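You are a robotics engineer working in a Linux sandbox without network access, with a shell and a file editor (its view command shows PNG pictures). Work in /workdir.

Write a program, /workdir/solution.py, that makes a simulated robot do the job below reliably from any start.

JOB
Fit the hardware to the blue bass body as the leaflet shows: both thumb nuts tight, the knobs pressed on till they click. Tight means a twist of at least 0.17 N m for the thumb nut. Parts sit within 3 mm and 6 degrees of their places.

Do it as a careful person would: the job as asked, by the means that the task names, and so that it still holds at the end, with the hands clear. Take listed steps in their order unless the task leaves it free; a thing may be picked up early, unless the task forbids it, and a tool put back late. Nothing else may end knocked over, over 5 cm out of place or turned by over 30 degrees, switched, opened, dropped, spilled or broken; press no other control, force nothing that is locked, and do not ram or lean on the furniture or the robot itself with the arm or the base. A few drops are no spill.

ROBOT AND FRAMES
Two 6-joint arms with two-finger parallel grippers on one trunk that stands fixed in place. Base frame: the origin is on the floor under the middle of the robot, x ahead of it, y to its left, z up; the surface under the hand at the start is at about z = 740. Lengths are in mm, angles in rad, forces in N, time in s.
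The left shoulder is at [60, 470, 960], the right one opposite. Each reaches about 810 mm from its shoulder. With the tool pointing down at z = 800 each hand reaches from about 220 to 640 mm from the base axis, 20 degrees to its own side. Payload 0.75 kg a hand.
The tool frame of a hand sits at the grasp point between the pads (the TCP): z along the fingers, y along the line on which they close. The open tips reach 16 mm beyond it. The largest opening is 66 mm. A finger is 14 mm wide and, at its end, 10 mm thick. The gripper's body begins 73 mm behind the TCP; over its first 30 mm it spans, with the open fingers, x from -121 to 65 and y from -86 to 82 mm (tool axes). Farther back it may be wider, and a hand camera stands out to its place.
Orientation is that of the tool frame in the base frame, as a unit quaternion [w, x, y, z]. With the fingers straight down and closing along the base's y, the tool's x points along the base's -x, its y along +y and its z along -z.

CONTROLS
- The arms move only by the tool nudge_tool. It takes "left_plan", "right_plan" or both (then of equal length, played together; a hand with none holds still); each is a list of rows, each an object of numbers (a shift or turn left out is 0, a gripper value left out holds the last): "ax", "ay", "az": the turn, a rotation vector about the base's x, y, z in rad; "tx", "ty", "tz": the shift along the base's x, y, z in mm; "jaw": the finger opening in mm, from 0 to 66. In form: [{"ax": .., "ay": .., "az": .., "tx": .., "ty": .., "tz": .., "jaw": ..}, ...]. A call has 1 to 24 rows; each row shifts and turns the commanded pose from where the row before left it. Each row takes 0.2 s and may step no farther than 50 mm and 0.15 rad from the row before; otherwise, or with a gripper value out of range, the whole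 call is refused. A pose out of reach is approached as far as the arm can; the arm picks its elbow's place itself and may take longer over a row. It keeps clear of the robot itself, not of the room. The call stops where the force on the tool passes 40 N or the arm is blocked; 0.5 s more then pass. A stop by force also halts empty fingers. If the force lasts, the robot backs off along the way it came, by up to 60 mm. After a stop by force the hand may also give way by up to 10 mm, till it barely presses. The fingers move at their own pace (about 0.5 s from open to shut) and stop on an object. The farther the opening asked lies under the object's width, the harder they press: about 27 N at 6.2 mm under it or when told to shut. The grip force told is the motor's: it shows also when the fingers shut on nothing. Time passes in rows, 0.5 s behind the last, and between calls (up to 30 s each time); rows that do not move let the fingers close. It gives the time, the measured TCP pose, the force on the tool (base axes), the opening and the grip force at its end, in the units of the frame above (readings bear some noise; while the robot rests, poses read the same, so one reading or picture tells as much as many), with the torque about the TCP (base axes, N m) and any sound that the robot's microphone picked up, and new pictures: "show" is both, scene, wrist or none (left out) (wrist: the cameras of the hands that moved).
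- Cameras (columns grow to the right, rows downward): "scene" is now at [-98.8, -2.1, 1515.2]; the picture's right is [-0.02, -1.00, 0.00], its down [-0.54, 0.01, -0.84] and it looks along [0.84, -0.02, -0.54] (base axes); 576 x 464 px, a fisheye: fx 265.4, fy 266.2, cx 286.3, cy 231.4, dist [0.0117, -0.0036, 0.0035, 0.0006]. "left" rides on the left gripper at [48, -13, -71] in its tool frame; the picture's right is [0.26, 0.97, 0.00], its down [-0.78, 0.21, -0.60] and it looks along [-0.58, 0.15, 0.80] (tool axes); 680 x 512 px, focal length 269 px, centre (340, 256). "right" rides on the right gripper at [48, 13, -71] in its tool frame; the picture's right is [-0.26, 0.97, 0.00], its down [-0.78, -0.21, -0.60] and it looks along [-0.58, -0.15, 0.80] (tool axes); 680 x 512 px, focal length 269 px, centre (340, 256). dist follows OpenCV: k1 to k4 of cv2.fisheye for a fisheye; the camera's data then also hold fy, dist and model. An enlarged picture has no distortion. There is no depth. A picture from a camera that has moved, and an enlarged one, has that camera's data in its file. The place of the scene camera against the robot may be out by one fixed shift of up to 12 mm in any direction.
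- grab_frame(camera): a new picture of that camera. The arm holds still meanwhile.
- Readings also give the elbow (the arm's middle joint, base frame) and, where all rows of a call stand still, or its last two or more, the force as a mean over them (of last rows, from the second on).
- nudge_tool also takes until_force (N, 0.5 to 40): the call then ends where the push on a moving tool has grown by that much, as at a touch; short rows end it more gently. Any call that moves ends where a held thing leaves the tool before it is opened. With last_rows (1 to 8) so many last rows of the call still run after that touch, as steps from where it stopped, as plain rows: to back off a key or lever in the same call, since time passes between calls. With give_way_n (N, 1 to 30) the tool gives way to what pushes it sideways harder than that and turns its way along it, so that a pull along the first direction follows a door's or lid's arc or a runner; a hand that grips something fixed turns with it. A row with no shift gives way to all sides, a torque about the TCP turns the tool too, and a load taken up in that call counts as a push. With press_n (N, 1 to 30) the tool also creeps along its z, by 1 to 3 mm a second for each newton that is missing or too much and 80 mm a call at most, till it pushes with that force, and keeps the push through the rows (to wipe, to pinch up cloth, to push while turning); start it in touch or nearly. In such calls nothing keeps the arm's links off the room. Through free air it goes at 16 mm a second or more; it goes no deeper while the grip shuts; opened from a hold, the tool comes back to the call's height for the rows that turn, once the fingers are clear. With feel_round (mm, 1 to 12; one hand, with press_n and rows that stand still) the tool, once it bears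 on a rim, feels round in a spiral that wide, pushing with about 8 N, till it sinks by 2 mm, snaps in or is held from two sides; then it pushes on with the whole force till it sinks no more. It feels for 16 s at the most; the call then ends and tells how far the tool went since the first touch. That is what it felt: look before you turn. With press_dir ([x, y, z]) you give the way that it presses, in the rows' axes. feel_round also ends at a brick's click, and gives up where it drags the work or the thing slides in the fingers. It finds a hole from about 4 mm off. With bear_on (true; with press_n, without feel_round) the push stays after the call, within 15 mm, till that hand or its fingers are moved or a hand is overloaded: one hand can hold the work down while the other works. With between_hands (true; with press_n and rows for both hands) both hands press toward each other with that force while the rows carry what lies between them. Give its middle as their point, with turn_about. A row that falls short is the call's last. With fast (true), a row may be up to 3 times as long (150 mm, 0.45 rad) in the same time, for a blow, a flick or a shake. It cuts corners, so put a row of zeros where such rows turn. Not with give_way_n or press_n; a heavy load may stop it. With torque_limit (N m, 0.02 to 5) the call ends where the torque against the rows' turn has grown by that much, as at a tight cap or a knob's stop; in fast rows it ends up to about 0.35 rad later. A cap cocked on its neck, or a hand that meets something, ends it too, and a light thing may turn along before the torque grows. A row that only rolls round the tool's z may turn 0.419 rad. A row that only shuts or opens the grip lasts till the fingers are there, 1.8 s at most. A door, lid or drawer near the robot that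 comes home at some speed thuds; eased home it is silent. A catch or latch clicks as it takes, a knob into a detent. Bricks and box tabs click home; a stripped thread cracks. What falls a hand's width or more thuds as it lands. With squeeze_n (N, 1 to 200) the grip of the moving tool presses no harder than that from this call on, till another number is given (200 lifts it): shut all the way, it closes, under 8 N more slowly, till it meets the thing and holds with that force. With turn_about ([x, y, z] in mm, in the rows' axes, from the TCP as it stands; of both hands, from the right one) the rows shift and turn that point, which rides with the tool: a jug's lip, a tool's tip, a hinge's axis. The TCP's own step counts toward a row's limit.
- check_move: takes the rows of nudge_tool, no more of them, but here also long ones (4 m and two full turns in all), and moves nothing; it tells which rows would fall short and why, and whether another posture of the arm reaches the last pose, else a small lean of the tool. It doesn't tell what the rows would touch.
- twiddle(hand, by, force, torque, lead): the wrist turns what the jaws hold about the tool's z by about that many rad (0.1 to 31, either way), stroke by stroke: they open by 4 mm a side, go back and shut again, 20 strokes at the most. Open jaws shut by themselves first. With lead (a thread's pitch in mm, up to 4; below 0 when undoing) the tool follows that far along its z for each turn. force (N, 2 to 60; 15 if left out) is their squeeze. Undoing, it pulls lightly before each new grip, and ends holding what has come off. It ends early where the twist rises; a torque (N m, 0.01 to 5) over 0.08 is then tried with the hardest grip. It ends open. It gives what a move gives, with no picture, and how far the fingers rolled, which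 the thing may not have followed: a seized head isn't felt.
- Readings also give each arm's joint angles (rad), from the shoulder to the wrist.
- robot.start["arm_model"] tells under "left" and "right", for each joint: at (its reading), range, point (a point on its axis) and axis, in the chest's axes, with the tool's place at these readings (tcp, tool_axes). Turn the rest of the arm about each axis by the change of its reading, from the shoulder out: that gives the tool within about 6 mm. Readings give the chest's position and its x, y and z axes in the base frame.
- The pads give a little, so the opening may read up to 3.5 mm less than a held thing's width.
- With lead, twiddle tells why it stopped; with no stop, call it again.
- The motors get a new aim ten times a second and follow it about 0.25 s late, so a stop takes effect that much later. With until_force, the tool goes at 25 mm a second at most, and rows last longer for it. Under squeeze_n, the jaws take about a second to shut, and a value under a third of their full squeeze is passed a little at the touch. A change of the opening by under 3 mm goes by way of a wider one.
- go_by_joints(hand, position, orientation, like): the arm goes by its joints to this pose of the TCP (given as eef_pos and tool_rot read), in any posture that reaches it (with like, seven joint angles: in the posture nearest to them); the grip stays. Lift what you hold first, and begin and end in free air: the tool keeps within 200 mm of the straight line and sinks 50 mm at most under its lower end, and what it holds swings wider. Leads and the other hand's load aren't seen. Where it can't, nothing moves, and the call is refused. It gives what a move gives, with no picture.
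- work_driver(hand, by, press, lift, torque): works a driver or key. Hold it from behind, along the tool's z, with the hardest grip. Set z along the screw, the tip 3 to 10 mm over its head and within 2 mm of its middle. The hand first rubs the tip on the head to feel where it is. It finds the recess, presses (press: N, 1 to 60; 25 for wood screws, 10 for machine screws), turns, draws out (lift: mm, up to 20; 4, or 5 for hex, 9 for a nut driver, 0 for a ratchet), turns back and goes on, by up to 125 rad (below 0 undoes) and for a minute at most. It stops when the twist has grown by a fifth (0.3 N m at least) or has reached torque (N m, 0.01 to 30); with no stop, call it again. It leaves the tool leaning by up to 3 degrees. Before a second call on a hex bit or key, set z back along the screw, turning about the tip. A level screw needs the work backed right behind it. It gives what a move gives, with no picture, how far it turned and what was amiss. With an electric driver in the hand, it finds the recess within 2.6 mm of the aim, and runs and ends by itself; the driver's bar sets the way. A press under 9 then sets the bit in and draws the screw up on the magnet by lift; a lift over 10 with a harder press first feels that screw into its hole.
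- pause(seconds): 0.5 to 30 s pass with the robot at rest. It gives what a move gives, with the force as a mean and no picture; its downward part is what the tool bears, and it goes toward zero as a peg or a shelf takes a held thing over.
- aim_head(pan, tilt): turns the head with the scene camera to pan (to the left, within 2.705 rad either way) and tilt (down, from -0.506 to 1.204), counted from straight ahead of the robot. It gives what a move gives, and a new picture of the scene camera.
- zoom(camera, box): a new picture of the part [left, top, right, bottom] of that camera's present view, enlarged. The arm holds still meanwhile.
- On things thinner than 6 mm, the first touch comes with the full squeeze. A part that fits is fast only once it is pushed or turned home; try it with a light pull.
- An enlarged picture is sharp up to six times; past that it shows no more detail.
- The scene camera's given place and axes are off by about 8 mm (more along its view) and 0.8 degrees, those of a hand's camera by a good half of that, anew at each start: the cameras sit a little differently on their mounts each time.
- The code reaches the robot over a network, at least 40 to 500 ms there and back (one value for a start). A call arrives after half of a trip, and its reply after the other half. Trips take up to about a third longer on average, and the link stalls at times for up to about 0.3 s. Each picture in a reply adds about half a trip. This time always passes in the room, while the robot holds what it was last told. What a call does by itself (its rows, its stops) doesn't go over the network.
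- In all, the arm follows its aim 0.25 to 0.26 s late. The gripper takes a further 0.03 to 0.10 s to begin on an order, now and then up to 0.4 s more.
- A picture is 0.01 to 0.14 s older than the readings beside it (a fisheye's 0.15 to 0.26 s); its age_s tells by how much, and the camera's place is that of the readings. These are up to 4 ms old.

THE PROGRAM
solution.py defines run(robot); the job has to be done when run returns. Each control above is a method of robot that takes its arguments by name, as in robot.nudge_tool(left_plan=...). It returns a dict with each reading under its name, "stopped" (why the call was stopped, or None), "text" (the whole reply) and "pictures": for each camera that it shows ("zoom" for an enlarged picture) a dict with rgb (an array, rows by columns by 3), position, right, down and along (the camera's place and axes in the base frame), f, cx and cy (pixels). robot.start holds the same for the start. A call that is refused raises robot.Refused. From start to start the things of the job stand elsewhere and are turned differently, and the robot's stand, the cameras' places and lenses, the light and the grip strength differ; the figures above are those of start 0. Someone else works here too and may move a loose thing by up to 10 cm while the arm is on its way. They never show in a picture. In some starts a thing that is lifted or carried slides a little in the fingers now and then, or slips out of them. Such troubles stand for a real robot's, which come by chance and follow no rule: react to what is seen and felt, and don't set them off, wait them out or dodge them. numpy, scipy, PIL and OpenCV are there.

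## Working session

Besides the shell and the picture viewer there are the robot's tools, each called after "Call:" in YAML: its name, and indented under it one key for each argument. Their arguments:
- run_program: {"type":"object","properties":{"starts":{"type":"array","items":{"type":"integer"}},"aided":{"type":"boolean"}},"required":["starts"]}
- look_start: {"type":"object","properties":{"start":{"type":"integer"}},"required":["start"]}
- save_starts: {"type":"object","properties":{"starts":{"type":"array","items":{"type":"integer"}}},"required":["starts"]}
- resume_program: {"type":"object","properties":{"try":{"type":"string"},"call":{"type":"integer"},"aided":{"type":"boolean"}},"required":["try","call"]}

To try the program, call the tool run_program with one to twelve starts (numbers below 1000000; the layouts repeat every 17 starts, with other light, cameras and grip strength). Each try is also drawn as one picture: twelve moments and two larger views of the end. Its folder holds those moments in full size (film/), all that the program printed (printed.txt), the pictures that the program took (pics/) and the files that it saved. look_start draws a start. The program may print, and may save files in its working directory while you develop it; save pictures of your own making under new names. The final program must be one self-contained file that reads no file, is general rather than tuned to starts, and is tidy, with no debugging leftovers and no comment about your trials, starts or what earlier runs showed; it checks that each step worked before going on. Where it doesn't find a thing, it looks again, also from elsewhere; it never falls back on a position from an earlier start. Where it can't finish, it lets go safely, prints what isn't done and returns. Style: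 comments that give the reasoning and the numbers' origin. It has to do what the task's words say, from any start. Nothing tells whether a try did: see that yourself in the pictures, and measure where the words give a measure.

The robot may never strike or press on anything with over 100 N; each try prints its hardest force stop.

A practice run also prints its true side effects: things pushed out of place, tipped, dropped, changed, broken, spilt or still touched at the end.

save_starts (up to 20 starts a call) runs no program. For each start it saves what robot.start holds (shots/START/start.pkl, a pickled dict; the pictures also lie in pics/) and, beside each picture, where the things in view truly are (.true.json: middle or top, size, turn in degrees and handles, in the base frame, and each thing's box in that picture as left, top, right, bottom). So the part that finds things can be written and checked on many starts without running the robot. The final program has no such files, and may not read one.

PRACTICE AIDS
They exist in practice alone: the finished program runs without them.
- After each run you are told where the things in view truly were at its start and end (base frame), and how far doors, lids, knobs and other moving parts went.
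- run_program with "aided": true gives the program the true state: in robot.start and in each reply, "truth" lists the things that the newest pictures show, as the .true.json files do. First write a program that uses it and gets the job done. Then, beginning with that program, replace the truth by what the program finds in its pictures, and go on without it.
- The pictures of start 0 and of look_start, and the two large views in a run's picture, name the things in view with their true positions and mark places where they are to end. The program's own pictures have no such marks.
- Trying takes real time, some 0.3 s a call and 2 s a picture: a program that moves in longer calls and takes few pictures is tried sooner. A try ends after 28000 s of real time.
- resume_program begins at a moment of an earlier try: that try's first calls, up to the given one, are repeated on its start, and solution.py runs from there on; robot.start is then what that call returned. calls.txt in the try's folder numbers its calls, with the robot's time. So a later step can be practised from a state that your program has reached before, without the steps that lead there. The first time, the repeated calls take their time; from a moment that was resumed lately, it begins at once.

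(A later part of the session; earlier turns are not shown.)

View /workdir/pics/m.png

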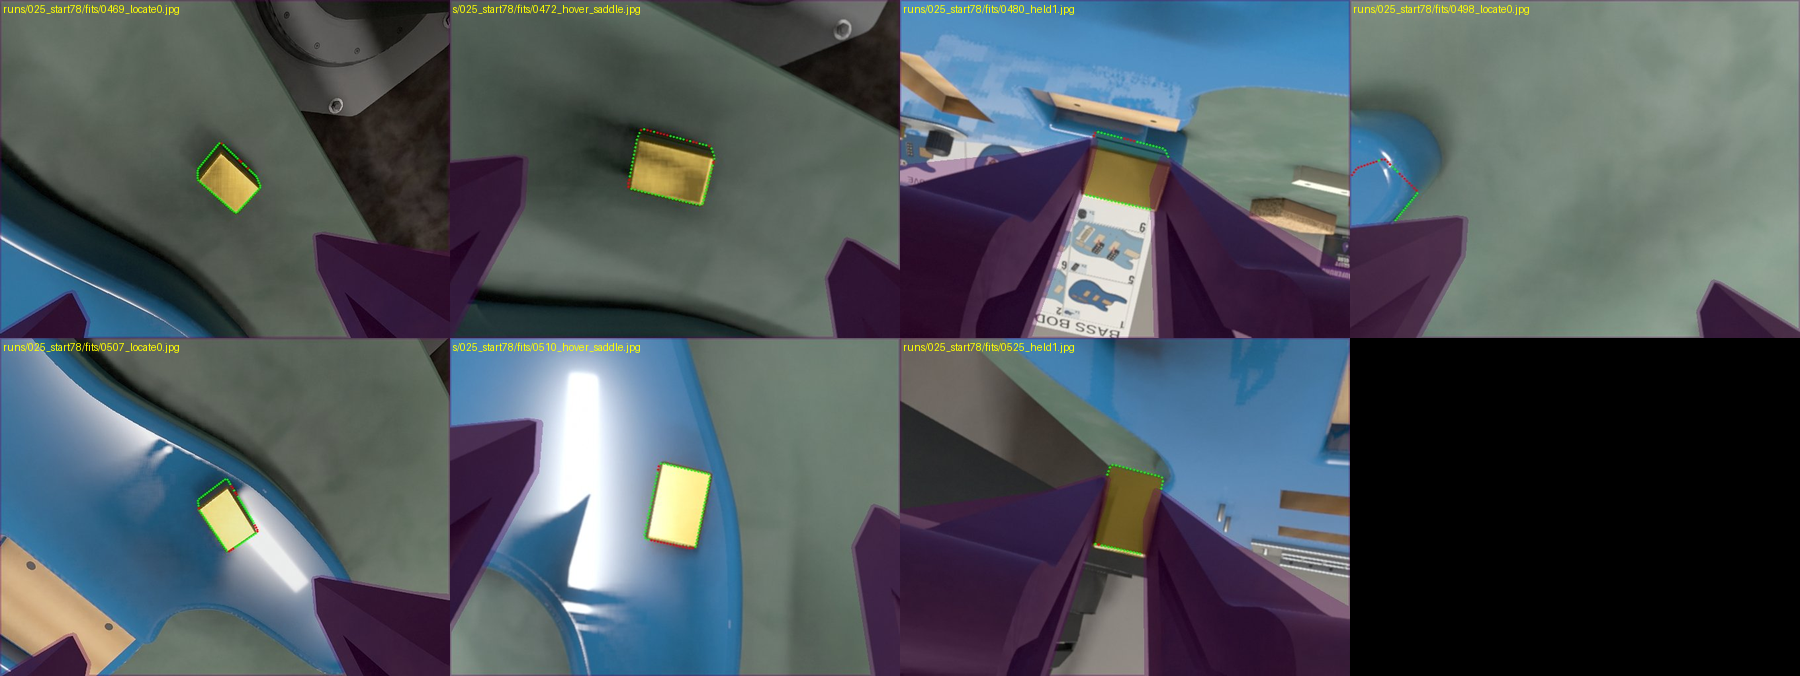

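```bash
cd /workdir && wc -l src/*.py && cat src/70_plan.py
```

```text
    98 src/10_geometry.py
   316 src/20_edges.py
   183 src/30_things.py
   198 src/40_arm.py
    65 src/50_calibration.py
   222 src/55_bench.py
   142 src/60_rig.py
   243 src/70_plan.py
   247 src/80_job.py
   164 src/82_search.py
   159 src/85_fetch.py
   150 src/87_fit.py
    40 src/88_tighten.py
   142 src/90_run.py
  2369 total


# ---------------------------------------------------------------------------
# Planning grips and routes
# ---------------------------------------------------------------------------

HOVER = 55.0  # from this high over a grip the camera sees the part clear of the fingers
RANDOM = np.random.default_rng(0)
GAZE = unit(np.array([-0.26, 0, 1]))  # the middle of what the open fingers leave in sight (tool axes)
TILTS = np.radians([0, 10, -10, 20, -20, 24, -24, 27, -27, 30, -30, 33, -35, 36, 40])


def alike(kind, T):
    """The poses in which a part looks as it does at T."""
    count = kind.turns or 12
    return [T @ flat_pose(yaw=2 * np.pi * k / count) for k in range(count)]


class Grip:
    """The fingers come to `start`, open by `opening`, and hold the part at T, shut to `width`.
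    Both are poses of the tool in the part's frame; they differ if the fingers come askew and
    turn the part square to them. The lowest corner of their tips is level with `point`.
    A part that lies at `lying` when it is taken is set down at `landing`."""

    def __init__(self, point, heading, tilt, skew, width, pad=PAD[0], lying=np.eye(4), landing=np.eye(4)):
        # The hold is 4 mm up the pads; leaning lowers a corner of their 10 mm wide tips.
        point = point + np.array([0, 0, 4 * np.cos(tilt) + 5 * abs(np.sin(tilt))])
        self.T, self.start = (inverse(lying) @ pose(point - axes @ (pad, 0, TIP - 4), axes)
                              for axes in (tool_axes(heading, tilt), tool_axes(heading + skew, tilt)))
        self.point, self.landing = apply(inverse(lying), point), landing
        self.width, self.tilt, self.skew = width, tilt, skew
        self.span = (width + 14 * abs(np.sin(skew))) / np.cos(skew)
        self.opening = min(OPEN, self.span + 12)
        self.cost = 5 * abs(tilt) + 6 * abs(skew)


@functools.cache
def grips(kind, final):
    """The ways to hold an upright part. A final grip is the one that fits it, so it is nearly
    upright and leaves room for the seat's rim; for a nut it is on the axis of the wrist's roll."""
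    rounds = np.radians(np.arange(0, 360, 15))
    if final and kind is NUT:
        return [Grip(kind.hold, heading, 0, 0, kind.width, pad=0.3) for heading in rounds]
    hold = kind.hold if final or kind is PLATE else np.minimum(kind.hold, (99, 99, 5.5))
    found = []
    for across in (0, 1) if kind.turns and not final else [kind.across]:
        width, length = kind.size[across], kind.size[1 - across]
        headings = np.pi / 2 * (1 - across) + np.array([0, np.pi]) if kind.turns else rounds
        # Beyond the diagonal, the fingers would turn the part the wrong way.
        skews = [s for s in np.radians([0, 15, -15, 30, -30, 45, -45]) if abs(s) < np.arctan2(length, width) - 0.15]
        shifts = [k * min(0.3 * length, 20) * np.eye(3)[1 - across] for k in (0, 1, -1)]
        if final or not kind.turns:
            skews, shifts = [0], shifts[:1]
        if not final and kind not in (BRIDGE, PLATE):
            shifts += [shift + (0, 0, 2.5) for shift in shifts] + [np.array([0, 0, kind.size[2] - 2.5 - hold[2]])]
        for heading, tilt, skew, shift in itertools.product(headings, TILTS[:5] if final else TILTS, skews, shifts):
            grip = Grip(hold + shift, heading, tilt, skew, width)
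            grip.cost += 2.5 * np.count_nonzero(shift[:2]) + shift[2]
            if grip.span < OPEN - 8:
                found.append(grip)
    if kind is BRIDGE and not final:
        # Where it lies against something, the fingers still fit into its outer wells, round the ribs.
        for heading, tilt in itertools.product((np.pi / 2, -np.pi / 2), TILTS[:5]):
            grip = Grip((0, -0.85, 5), heading, tilt, 0, 40.5)
            grip.opening, grip.cost = 46.5, grip.cost + 8
            found.append(grip)
    return sorted(found, key=lambda grip: grip.cost)


@functools.cache
def righting_grips(kind, lie):
    """The ways to take a part that has fallen over, and to set it down turned so far toward
    upright that it topples the rest of the way. One on its top gets onto its side first.
    Where there is no room for that, it is only moved, if need be by its very top."""
    lying, found = kind.resting(LIES[lie]), []
    size = np.ptp(apply(lying, kind.points), axis=0)
    pivots = [unit(rotation_vector(LIES[lie][:3, :3]))]
    if lie == len(LIES) - 1:
        pivots = [(1, 0, 0), (-1, 0, 0), (0, 1, 0), (0, -1, 0)]
    for pivot, degrees, quarter, tilt in itertools.product(pivots, (85, 72, 60, 0), range(4), TILTS):
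        landing = kind.resting(pose(axes=rotation(-np.radians(degrees) * np.array(pivot))) @ lying)
        landing = flat_pose(*kind.middle[:2]) @ landing
        for height in (size[2] / 2 - 5, size[2] - (9 if degrees else 2.5)):
            grip = Grip((0, 0, height), quarter * np.pi / 2, tilt, 0, size[1 - quarter % 2], lying=lying, landing=landing)
            grip.cost += (85 - degrees) / 8
            lowest = [apply(landing @ grip.T, points)[:, 2].min() for points in (HAND, finger_points(grip.opening))]
            if grip.span < OPEN - 4 and lowest[0] > 8 and lowest[1] > 0.5:
                found.append(grip)
    return sorted(found, key=lambda grip: grip.cost)


def any_grips(kind, T):
    """The grips by which a part at T can be moved, with their costs."""
    return [(grip.cost, grip) for grip in (righting_grips(kind, lie_of(T)) if lie_of(T) else grips(kind, False))]


class Planner:
    """A new attempt is to go another way: up to `whim` is added to the grips' costs at random,
    and the poses of the tool that have proved `blocked` are shunned."""

    def __init__(self, bench, body, obstacles, whim, blocked):
        self.bench, self.body, self.obstacles, self.whim, self.blocked = bench, body, obstacles, whim, blocked

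    def strain(self, arm, T, jaw):
        """The cost of working at T: infinite if it can't be done, else growing with a lack of
        room and with an elbow that is nearly straight or a wrist near its end."""
        if not arm.may_reach(T):
            return np.inf
        hand = self.obstacles.around(apply(T, HAND))
        fingers = self.obstacles.beside(apply(T, finger_points(jaw)))
        q = arm.joints_for(T) if hand > 3 and fingers > 1 else None
        if q is None or arm.joints_for(raised(T, HOVER), q) is None:
            return np.inf
        shunned = sum(max(0, 12 - np.linalg.norm((T - other) @ (0, 30, -40, 1)) / 2) for other in self.blocked)
        cramped = max(0, 22 - hand) / 3 + max(0, 8 - fingers) / 1.5
        return shunned + cramped + 5 * max(0, 0.9 - q[2]) + 2 * max(0, abs(q[5]) - 2.2)

    def picks(self, arm, P, rated):
        """The best of some grips on a part at P. Both lists hold cost and grip, the best first."""
        found = []
        for cost, grip in rated:
            if len(found) >= 16 and cost > found[0][0] + 3:
                break
            cost += self.strain(arm, P @ grip.start, grip.opening) + self.whim * RANDOM.random()
            if cost < np.inf:
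                found = sorted(found + [(cost, grip)], key=lambda pick: pick[0])
        return found[:16]

    def placing(self, arm, kind, grip, goal, held=None):
        """The cost of bringing a part to the goal in this grip, and the turn that suits best.
        `held` is the part's pose in the hand, where that has been seen."""
        tool = grip.landing @ (grip.T if held is None else inverse(held))
        options = [(self.strain(arm, T @ tool, grip.width + 2), T) for T in alike(kind, goal)]
        return min(options, key=lambda option: option[0])

    def fitting_grips(self, arm, kind, goal):
        """The final grips that can bring a part to its goal, with their costs, the best first."""
        known, rated = {}, []
        for grip in grips(kind, True):
            key = grip if kind.turns else grip.tilt
            if key not in known:
                known[key] = self.placing(arm, kind, grip, goal)[0]
            rated.append((grip.cost + known[key], grip))
        return sorted((pair for pair in rated if pair[0] < np.inf), key=lambda pair: pair[0])

    def free_places(self, kind, arms):
        """Poses for a part on the bare bench or on the body's flat face, those first that have
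        most room and that the arms reach with most ease."""
        grid, obstacles = self.bench.grid, self.obstacles
        face = grid.distance(~grid.polygon(apply(self.body, BODY_OUTLINE), False)) > 14
        for pocket in POCKETS + [NECK_POCKET]:
            face &= ~grid.polygon(apply(self.body, pocket_corners(pocket, 6)))
        ease = np.max([abs(np.linalg.norm(grid.xy - arm.shoulder[:2], axis=2) - 400) for arm in arms], 0)
        spots = []
        for flat, z in ((self.bench.inland > 20, self.bench.level), (face, self.body[2, 3])):
            room = np.minimum(grid.distance(~flat) + 20, obstacles.distances[..., np.searchsorted(obstacles.levels, z + 1)])
            score = np.where(flat & (room > 20) & (ease < 250), ease - 2 * np.minimum(room, 60), np.inf)[::10, ::10]
            spots += [(value, xy, z, flat) for value, xy in zip(score.ravel(), grid.xy[::10, ::10].reshape(-1, 2))
                      if value < np.inf]
        for _, xy, z, flat in sorted(spots, key=lambda spot: spot[0] + 10 * self.whim * RANDOM.random()):
            for degrees in range(0, 360 // kind.turns, 20) if kind.turns else [0]:
                T = flat_pose(*xy, z, np.radians(degrees)) @ kind.resting(np.eye(4))
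                under = apply(T, kind.points[kind.points[:, 2] == 0])
                if flat[grid.index(under)].all() and obstacles.beside(under) > 14:
                    yield T

    def relay(self, arm, kind, picks, fitter, fitting):
        """The cost, grip and place of the best way to set a part down where the fitting arm
        can take it in one of the fitting grips."""
        best, count = (np.inf, None, None), 0
        for place in itertools.islice(self.free_places(kind, (arm, fitter)), 600 if picks else 0):
            onward = self.picks(fitter, place, fitting[:24])
            for cost, grip in picks if onward else ():
                if cost + onward[0][0] < best[0]:
                    placing, end = self.placing(arm, kind, grip, place)
                    best = min(best, (cost + placing + onward[0][0], grip, end), key=lambda option: option[0])
            count += best[0] < np.inf
            if count > (40 if kind.turns else 3):
                break
        return best

    def shoves(self, arm, kind, P):
        """The ways to push a part at P along one of its sides with the edges of both fingers,
        each as cost, the tool's first pose in the part's frame, the opening and the shift."""
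        points, middle = apply(P, kind.points), apply(P, kind.middle)
        core = points - 5 * unit((points - middle) * (1, 1, 0)) + (0, 0, 3)  # it may graze what it lies against
        side = P[:2, np.argmin(abs(P[2, :3]))]
        for heading in np.arctan2(side[1], side[0]) + np.radians(range(0, 360, 90 if kind.turns else 30)):
            ahead, across, _ = rotation((0, 0, heading)).T
            opening = min(36, 0.4 * np.ptp(points @ across))
            tip = middle + ahead * (((points - middle) @ ahead).min() - 13)
            tip[2] = points[:, 2].min() + min(kind.hold[2], 3)
            starts = [pose(tip + (0, 0, 5 * abs(np.sin(tilt))) - axes @ PAD, axes) for tilt in TILTS[:5]
                      for axes in (tool_axes(heading, tilt), tool_axes(heading + np.pi, tilt))]
            for shift in np.outer(range(20, 121, 20), ahead):
                if self.obstacles.beside(core + shift) == 0 or self.bench.inland[self.bench.grid.index(core + shift)].min() < 15:
                    break
                for T in starts:
                    cost = self.strain(arm, T, opening) + self.strain(arm, pose(shift + 8 * ahead) @ T, opening)
                    if cost < np.inf:
                        yield cost + tilt_of(T @ LIES[-1]) / 10, inverse(P) @ T, opening, shift + 8 * ahead

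    def viewpoints(self, arm, target, distance):
        """Poses of the tool from which its camera looks at the target: the steepest first, and
        from farther off where there is no room."""
        bearing = np.arctan2(*(target - arm.shoulder)[1::-1])
        points = np.vstack([HAND, finger_points(OPEN)])
        for stretch, tilt, turn in corners((1, 1.3, 1.7), (0, 20, -20, 35, 50), (0, 45, -45, 90, -90, 135, -135)):
            axes = tool_axes(bearing + np.radians(turn), np.radians(tilt))
            T = pose(target - axes @ (GAZE * distance * stretch + arm.mount[:3, 3]), axes)
            if self.obstacles.around(apply(T, points)) > 25 and arm.joints_for(T) is not None:
                yield T

    def route(self, arm, goal, points):
        """Joint angles that lead to the goal with room round the given points of the tool's
        frame: by as low a way as there is, drawn in toward the robot if need be."""
        end = arm.joints_for(goal, easy=False)
        if end is None:
            raise Trouble("a pose is out of reach")
        home = np.array([340.0, 0.6 * arm.shoulder[1]])
        for room, inward, level in corners((20, 6), (0, 0.35, 0.8), (0, 70, 100, 130, 170, 220, 280, 340)):
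            legs = []
            for T, q in ((arm.tool(), arm.q), (goal, end)):
                rise = max(0, self.bench.level + level - T[2, 3])
                ways = [raised(T, z) for z in np.linspace(0, rise, int(rise / 60) + 2)[1:]]
                ways += [flat_pose(*inward * (home - T[:2, 3])) @ ways[-1]] * int(inward > 0)
                legs.append([arm.joints_for(way, q, easy=False) for way in ways if not np.allclose(way, T, atol=2)])
            path = legs[0] + legs[1][::-1] + [end]
            if all(q is not None for q in path) and self.clear(arm, path, points, room):
                return path
        raise Trouble("no clear route")

    def clear(self, arm, path, points, room):
        """Whether a path keeps this room. Right over a cramped end, it need keep no more than is there."""
        ends = [apply(arm.tool(q), points) for q in (arm.q, path[-1])]
        gaps = [self.obstacles.around(end) - 3 for end in ends]
        for a, b in zip([arm.q] + path, path):
            for q in np.linspace(a, b, int((abs(b - a) / (1, 1, 1, 2, 2, 4)).max() / 0.025) + 2)[1:]:
                now = apply(arm.tool(q), points)
                needed = min(gap + 0.2 * abs(now - end)[:, :2].max() for gap, end in zip(gaps, ends))
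                if self.obstacles.around(now) < min(room, needed):
                    return False
        return True
```

```bash
cd /workdir && cat src/85_fetch.py src/82_search.py
```

```text
# ---------------------------------------------------------------------------
# Fetching the parts
# ---------------------------------------------------------------------------

class Handling(Searching):
    def sight_part(self, arm, part):
        """Gives a loose part's pose as it is seen from right above it."""
        kind, view = part.kind, self.rig.look(arm, part.points(), 10)
        guesses = [part.T] + [part.T @ turn_about(kind.middle, (0, 0, np.pi))] * (kind.turns == 1)
        fits = [Fit([view], kind.shape, T, kind.doubt(T, 4, 1.5, 0.5 + 0.2 * lean_of(T), 3)) for T in guesses]
        note("hover", kind.name, [round(float(fit.support), 2) for fit in fits], fits[0].count, tw(inverse(part.T) @ fits[0].T)); draw(fits[0], [view], "hover_" + kind.name)  #dev
        if self.convincing(fits[-1]) and fits[-1].support > fits[0].support + 0.04:
            part.T = self.settled(kind, fits[-1].T)
            raise Trouble("it lies the other way round")
        if not self.convincing(fits[0]):
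            self.lose(part)
            raise Trouble("it is no longer where it was")
        return fits[0].T

    def lose(self, part):
        self.loose.remove(part)
        self.last_seen = [part.middle()]

    def reach_for(self, arm, part, start, opening):
        """Lowers the fingers to a pose in the part's frame, as the part is seen from above; gives that pose."""
        self.update()
        self.travel(arm, raised(part.T @ start, HOVER))
        T = self.sight_part(arm, part) @ start
        try:
            self.rig.approach(arm, raised(T, np.ptp(part.points()[:, 2])), tolerance(2, 5, 2, 2), step=15, jaw=opening)
            self.rig.approach(arm, T, tolerance(0.9, 1, 1, 1.2), PAD, step=5)
        except Blocked:
            self.blocked.append(T)
            raise
        note("grip at", deg6(arm.error(T, PAD)))  #dev
        return T

    def pick(self, arm, part, grip):
        kind, rig = part.kind, self.rig
        T = self.reach_for(arm, part, grip.start, grip.opening)
        self.lose(part)
        rig.set_jaw(arm, 0, squeeze_n=FULL)
        note("width", arm.width, arm.grip)  #dev
        if not grip.width - 3.5 < arm.width < grip.span + 2.5:
            raise Trouble(f"the fingers missed the {kind.name}")
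        # Shutting squares and centres the part between the fingers, but doesn't move it along them.
        part.arm, part.grip, part.T = arm, grip, inverse(grip.T)
        part.T[[0, 2], 3] += (inverse(arm.tool()) @ T)[[0, 2]] @ np.r_[PAD, 1] - PAD[[0, 2]]
        self.held = part
        self.update()
        rig.line(arm, raised(T, 35), 10)

    def gripping(self):
        return self.held is not None and self.held.arm.width > 0.6 * self.held.grip.width

    def check_hold(self):
        """Sees how the part lies in the fingers now, and tells whether that could be made out.
        It may have slid along the pads, or turned about the line between them."""
        part, arm = self.held, self.held.arm
        if not self.gripping():
            raise Trouble(f"the {part.kind.name} has left the fingers")
        view = self.rig.look(arm, apply(arm.tool(), part.points()), 12)
        view.camera = arm.mount
        to_part, fits = adjoint(inverse(part.T) @ pose(PAD - (0, 0, 4))), []
        for mm, degrees in ((1.2, 1.5), (4, 9)):
            cov = to_part @ spread((mm, 0.6, mm), (degrees / 3, degrees, degrees / 3)) @ to_part.T
            fits.append(Fit([view], part.kind.shape, part.T, cov))
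            note("held", part.kind.name, fits[-1].support, fits[-1].count, tw(inverse(part.T) @ fits[-1].T), arm.width); draw(fits[-1], [view], "held%d" % mm)  #dev
        fit = fits[1] if fits[1].support > fits[0].support + 0.08 else fits[0]
        if self.convincing(fit):
            part.T = fit.T
        return self.convincing(fit)

    def let_go(self):
        arm = self.held.arm
        self.rig.relax(arm)
        self.held = None
        self.rig.set_jaw(arm, min(OPEN, arm.width + 6), squeeze_n=FULL)
        self.rig.lift(arm, 25)

    def set_down(self, place):
        part, arm = self.held, self.held.arm
        self.travel(arm, raised(place @ part.grip.landing @ inverse(part.T), 35))
        seen = self.check_hold()
        T = place @ part.grip.landing @ inverse(part.T)
        self.rig.approach(arm, raised(T, 4 if seen else 15), tolerance(2, 1.5, 1.5, 2), part.T[:3, 3])
        self.rig.line(arm, raised(T, -1.5), 2, free=False)
        note("set down", deg6(arm.error(T, part.T[:3, 3])))  #dev
        if not self.gripping():
            raise Trouble(f"the {part.kind.name} has left the fingers")
        now = arm.tool() @ part.T
        self.last_seen = [apply(now, part.kind.middle)]
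        self.let_go()
        if seen and np.allclose(part.grip.landing, np.eye(4)):
            self.last_seen = []
            self.adopt(Part(part.kind, flat_pose(*now[:2, 3], place[2, 3], yaw_of(now))))

    def put_away(self):
        """Sets the held part down on a free place, so that it can be taken anew."""
        part = self.held
        for place in itertools.islice(self.planner.free_places(part.kind, (part.arm, self.rig.right)), 600):
            cost, end = self.planner.placing(part.arm, part.kind, part.grip, place, part.T)
            if cost < 6 + self.whim:
                return self.set_down(end)
        raise Trouble(f"there is no room to set the {part.kind.name} down")

    def shove(self, part):
        """Pushes a part that can't be gripped where it lies to where it can, or else farthest from there."""
        kind, rig, options, ends = part.kind, self.rig, [], {}
        self.update(without=part)
        for arm in rig.arms:
            for cost, start, opening, shift in self.planner.shoves(arm, kind, part.T):
                if tuple(shift) not in ends:
                    picks = [self.planner.picks(hand, pose(shift) @ part.T, any_grips(kind, part.T)) for hand in rig.arms]
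                    ends[tuple(shift)] = min([found[0][0] for found in picks if found] + [35 - np.linalg.norm(shift) / 6])
                cost += ends[tuple(shift)] + np.linalg.norm(shift) / 30 + self.whim * RANDOM.random()
                options.append((cost, arm, start, opening, shift))
        if not options:
            raise Trouble(f"the {kind.name} can be neither gripped nor pushed")
        _, arm, start, opening, shift = min(options, key=lambda option: option[0])
        note("shove", _, arm.side, shift, opening)  #dev
        T = self.reach_for(arm, part, start, opening)
        self.lose(part)
        self.last_seen = [part.middle() + shift]
        rig.line(arm, pose(shift) @ T, 4, free=False)
        rig.line(arm, pose(shift - 6 * unit(shift)) @ T, 4, free=False)
        rig.lift(arm, 40)

    def fetch(self, seat):
        """Gets a part for a seat into the right hand, or a step nearer to that; the nearest
        comes first, since one that has gone astray may be in the way."""
        goal = self.body @ seat.release()
        parts = [part for part in self.loose if part.kind is seat.kind]
        parts.sort(key=lambda part: np.linalg.norm(part.middle() - goal[:3, 3]))
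        if not any(self.bring(part, goal) for part in parts):
            self.shove(parts[0])

    def bring(self, part, goal):
        """A part that the right hand can't take in a grip that suits its seat is first set
        down where it can. Tells whether there was a way."""
        kind, right, lie = part.kind, self.rig.right, lie_of(part.T)
        self.update(without=part)
        fitting = self.planner.fitting_grips(right, kind, goal)
        direct = [] if lie else self.planner.picks(right, part.T, fitting)
        note("direct", kind.name, tw(part.T), fitting[0][0] if fitting else None, direct[0][0] if direct else None)  #dev
        if not direct or direct[0][0] > fitting[0][0] + 6 + self.whim:
            options = [(arm, self.planner.picks(arm, part.T, any_grips(kind, part.T))) for arm in self.rig.arms]
            for arm, picks in sorted(options, key=lambda option: option[1][0][0] if option[1] else np.inf):
                cost, grip, place = self.planner.relay(arm, kind, picks, right, fitting)
                if cost < (direct[0][0] if direct else np.inf):
                    note("relay", arm.side, cost, picks[0][0], tw(place), "tilt", np.degrees(grip.tilt), "skew", np.degrees(grip.skew))  #dev
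                    self.pick(arm, part, grip)
                    self.set_down(place)
                    return True
        if direct:
            self.pick(right, part, direct[0][1])
        return bool(direct)


# ---------------------------------------------------------------------------
# Finding a part again that has been dropped or moved
# ---------------------------------------------------------------------------

SCAN = 54.0  # a part is looked for this far to either side of where it is thought to be


class Searching(Workshop):
    def __init__(self, robot):
        super().__init__(robot)
        self.reference = []  # the overview from before the present part was fetched
        self.last_seen = []  # the points at which a part was lost sight of

    def overview(self):
        """Two views of the body and the bench beside it, always from the same postures."""
        arm, views = self.rig.right, []
        for station in (0, -1):
            self.travel(arm, self.waiting_pose(arm, station))
            views.append(self.rig.look(arm))
        return views

    def changes(self, kind):
        """The points at which the overview has changed by about the size of such a part."""
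        grid, level, found = self.bench.grid, self.body[2, 3], []
        for pair in zip(self.reference, self.overview()):
            before, after = (np.log(grid.seen(view, view.smooth, level) + 12) for view in pair)
            both = np.all([ndimage.binary_erosion(grid.seen(view, view.open, level), iterations=2) for view in pair], 0)
            both &= np.linalg.norm(grid.xy - pair[1].camera[:2, 3], axis=2) < 420
            after -= np.median((after - before)[both], 0)
            # The two views differ by a few millimetres, so a cell is compared with its neighbours too.
            step = np.maximum(after - ndimage.maximum_filter(before, (3, 3, 1)), ndimage.minimum_filter(before, (3, 3, 1)) - after)
            changed = ndimage.binary_opening(both & (step.max(2) > 0.15), np.ones((2, 2)))
            labels, count = ndimage.label(ndimage.binary_dilation(changed, iterations=2))
            for k in range(1, count + 1):
                xy = grid.xy[changed & (labels == k)]
                share = len(xy) * grid.cell ** 2 / kind.size[:2].prod()
                point = Spot(xy, level, None).middle
                pixel = pair[1].project(point)[0]
                for _ in range(2):
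                    point = pair[1].on_level(pixel, self.planner.obstacles.floor(point + ring(0, 0, 0, 8)) + kind.middle[2])
                if share > 0.12 and self.bench.inland[grid.index(point)] > 8:
                    found.append((abs(np.log(share)), point))
            drawdiff(pair, step, changed)  #dev
        note("changes", [(round(float(c), 2), p.round()) for c, p in found])  #dev
        return [point for _, point in sorted(found, key=lambda pair: pair[0])]

    def views_of(self, kind, point):
        """Enlarged views of the place round a point, from up to three sides."""
        arm, radius = self.nearer_arm(point), np.linalg.norm(kind.size) / 2
        poses = list(itertools.islice(self.planner.viewpoints(arm, point, 165 + radius), 14))
        sights, views = [], []
        for _ in poses[:3]:
            T = max(poses, key=lambda T: min([np.linalg.norm(T[:3, :3] @ GAZE - sight) for sight in sights] or [0]))
            sights.append(T[:3, :3] @ GAZE)
            self.travel(arm, T)
            views.append(self.rig.look(arm, point + ring(0, 0, 0, radius), SCAN))
        keep("locate", kind, point, views, self)  #dev
        return views

    def scan(self, kind, lie, point, view):
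        """Slides and turns the edges of a part that lies so over the view, round a point. Gives
        the four poses that match best, none of them near a better one."""
        radius = np.linalg.norm(kind.size) / 2
        step = 1.5 + 0.05 * radius
        edges = edge_map(view, 0.6 * step * view.f / view.project(point)[1])
        # The outline of a small part changes with the line of sight, so it is drawn anew for each patch.
        strips = np.array_split(np.arange(-SCAN, SCAN + 1, step), round(7 / step))
        patches = [corners(xs, ys, [0]) for xs in strips for ys in strips]
        turns, found, best = kind.turns if lie in (0, 5) else 1, [], []
        for yaw in np.arange(0, 2 * np.pi / turns, 1.4 * step / radius) if turns else [0]:
            lying = flat_pose(*point[:2], 0, yaw) @ kind.resting(LIES[lie])
            under = apply(lying, kind.points[::len(kind.points) // 12])
            for shifts in patches:
                shifts[:, 2] = self.planner.obstacles.floor(under + shifts[:, None])
                scores = slide(view, edges, kind.shape, lying, shifts)
                found.append((scores.max(), pose(shifts[scores.argmax()]) @ lying))
        for _, T in sorted(found, key=lambda option: -option[0]):
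            if len(best) < 4 and all(abs(apply(T - other, kind.points)).max() > 3 * step for other in best):
                best.append(T)
        return best

    def match(self, kind, point, views):
        """Tries every way that such a part may lie near a point. Gives the best match: the edge
        samples found less those missed, their share, the pose."""
        lies = [0, 1, 5] + [2] * (kind.turns == 1) + [3] * (kind is SADDLE)
        guesses = [T for view in views[:2] for lie in lies for T in self.scan(kind, lie, point, view)]
        trials = self.rank(kind, views, guesses, (2 + 0.03 * kind.size[0], 4, 6, 6))
        # A wrong way up often finds the outline sooner than the right one, which has more to
        # match. So the best of each way gets a second go, and so does the winner, turned over.
        turns = np.pi * np.array([(1, 0, 0), (0, 1, 0), (0, 0, 1), (0.5, 0, 0), (-0.5, 0, 0)])
        guesses = list({lie_of(T): T for _, _, T in trials[::-1]}.values())
        for doubt in ((4, 5, 5, 5), (1.5, 2, 2, 2)):
            guesses += [trials[0][2] @ turn_about(kind.middle, turn) for turn in turns]
            trials = self.rank(kind, views, guesses, doubt)[:4]
            guesses = [T for _, _, T in trials]
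        found, missed, T = trials[0]
        note("located", kind.name, found, missed, "lie", lie_of(T), tw(T), [(a - b, lie_of(c)) for a, b, c in trials[1:]])  #dev
        for k, view in enumerate(views): draw(Fit([view], kind.shape, T, spread(.7, .5)), [view], "locate%d" % k)  #dev
        return found - missed, found / (found + missed + 10), Fit(views, kind.shape, T, kind.doubt(T, 1, 2, 1, 1)).T

    @staticmethod
    def rank(kind, views, guesses, doubt):
        """Fits the guesses to one view after another, as the camera's place errs by a millimetre
        in each. Gives the edge samples found and missed, and the pose, of the best ones."""
        trials = [(0, 0, T, kind.doubt(T, *doubt)) for T in guesses]
        for view in views:
            fits = [(Fit([view], kind.shape, T, cov), found, missed) for found, missed, T, cov in trials]
            trials = [(found + fit.count, missed + fit.missed, fit.T, fit.cov + kind.doubt(fit.T, 1, 1, 1, 1))
                      for fit, found, missed in fits]
            trials = sorted(trials, key=lambda trial: trial[1] - trial[0])[:12]
        return [trial[:3] for trial in trials]

    def settled(self, kind, T):
        """A part that is seen about flat on the bench or on the body's face is taken to lie just so."""
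        up = (T @ inverse(LIES[lie_of(T)]))[:3, 2]
        flat = turn_about(apply(T, kind.middle), np.cross(up, (0, 0, 1))) @ T
        rise = min(np.array([self.bench.level, self.body[2, 3]]) - apply(flat, kind.points)[:, 2].min(), key=abs)
        return raised(flat, rise) if lean_of(T) < 4 and abs(rise) < 3.5 else T

    def pick_out(self, kind, points):
        """Looks round some points for a part of this kind that isn't known yet; notes the best
        match. Where the part is, about 0.8 of its edges are found; where it isn't, seldom over 0.6."""
        known = [T for other, T in self.parts() if other is kind]
        points, visited, matches = list(points), [], []
        while points and len(visited) < 6:
            point = points.pop(0)
            views = [] if any(abs(point - other)[:2].max() < 20 for other in visited) else self.views_of(kind, point)
            if not views:
                continue
            visited.append(point)
            for view, T, piece in itertools.product(views, known, kind.shape.pieces):
                view.hide(apply(T, piece), 6)
            score, support, T = self.match(kind, point, views)
            middle = apply(T, kind.middle)
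            if self.bench.inland[self.bench.grid.index(middle)] > 4 and middle[2] < self.body[2, 3] + 45:
                if support > 0.62:
                    matches.append((support, T))
                if support > 0.5:  # what lay at the rim of the views is worth a look of its own
                    points.insert(0, middle)
                if support > 0.75 and score > 60:
                    break
        if matches:
            self.adopt(Part(kind, self.settled(kind, max(matches, key=lambda match: match[0])[1])))
        return bool(matches)

    def search(self, kind):
        """Looks where things have changed and where the part was last; then at what stands on
        the bench, the new things first; then all over the body."""
        found = self.last_seen and self.pick_out(kind, self.changes(kind)[:3] + self.last_seen)
        if not found:
            earlier = self.bench
            self.survey(RANDOM.uniform(-25, 25, 2) * (self.whim > 1))
            spots = [spot for spot in self.bench.spots if spot.unlike(kind) < 3]
            spots.sort(key=lambda spot: spot.unlike(kind) + self.whim * RANDOM.random())
            points = self.bench.newcomers(earlier, kind)[:2] + [spot.middle for spot in spots]
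            found = self.pick_out(kind, [point + (0, 0, kind.middle[2]) for point in points])
        if not found and self.whim > 0:
            points = apply(self.body, corners((-100, 0, 100), (-85, 10, 105, 200), [kind.middle[2]]))
            found = self.pick_out(kind, RANDOM.permutation(points))
        if not found:
            raise Trouble(f"no {kind.name} is to be found")
        self.last_seen = []
```

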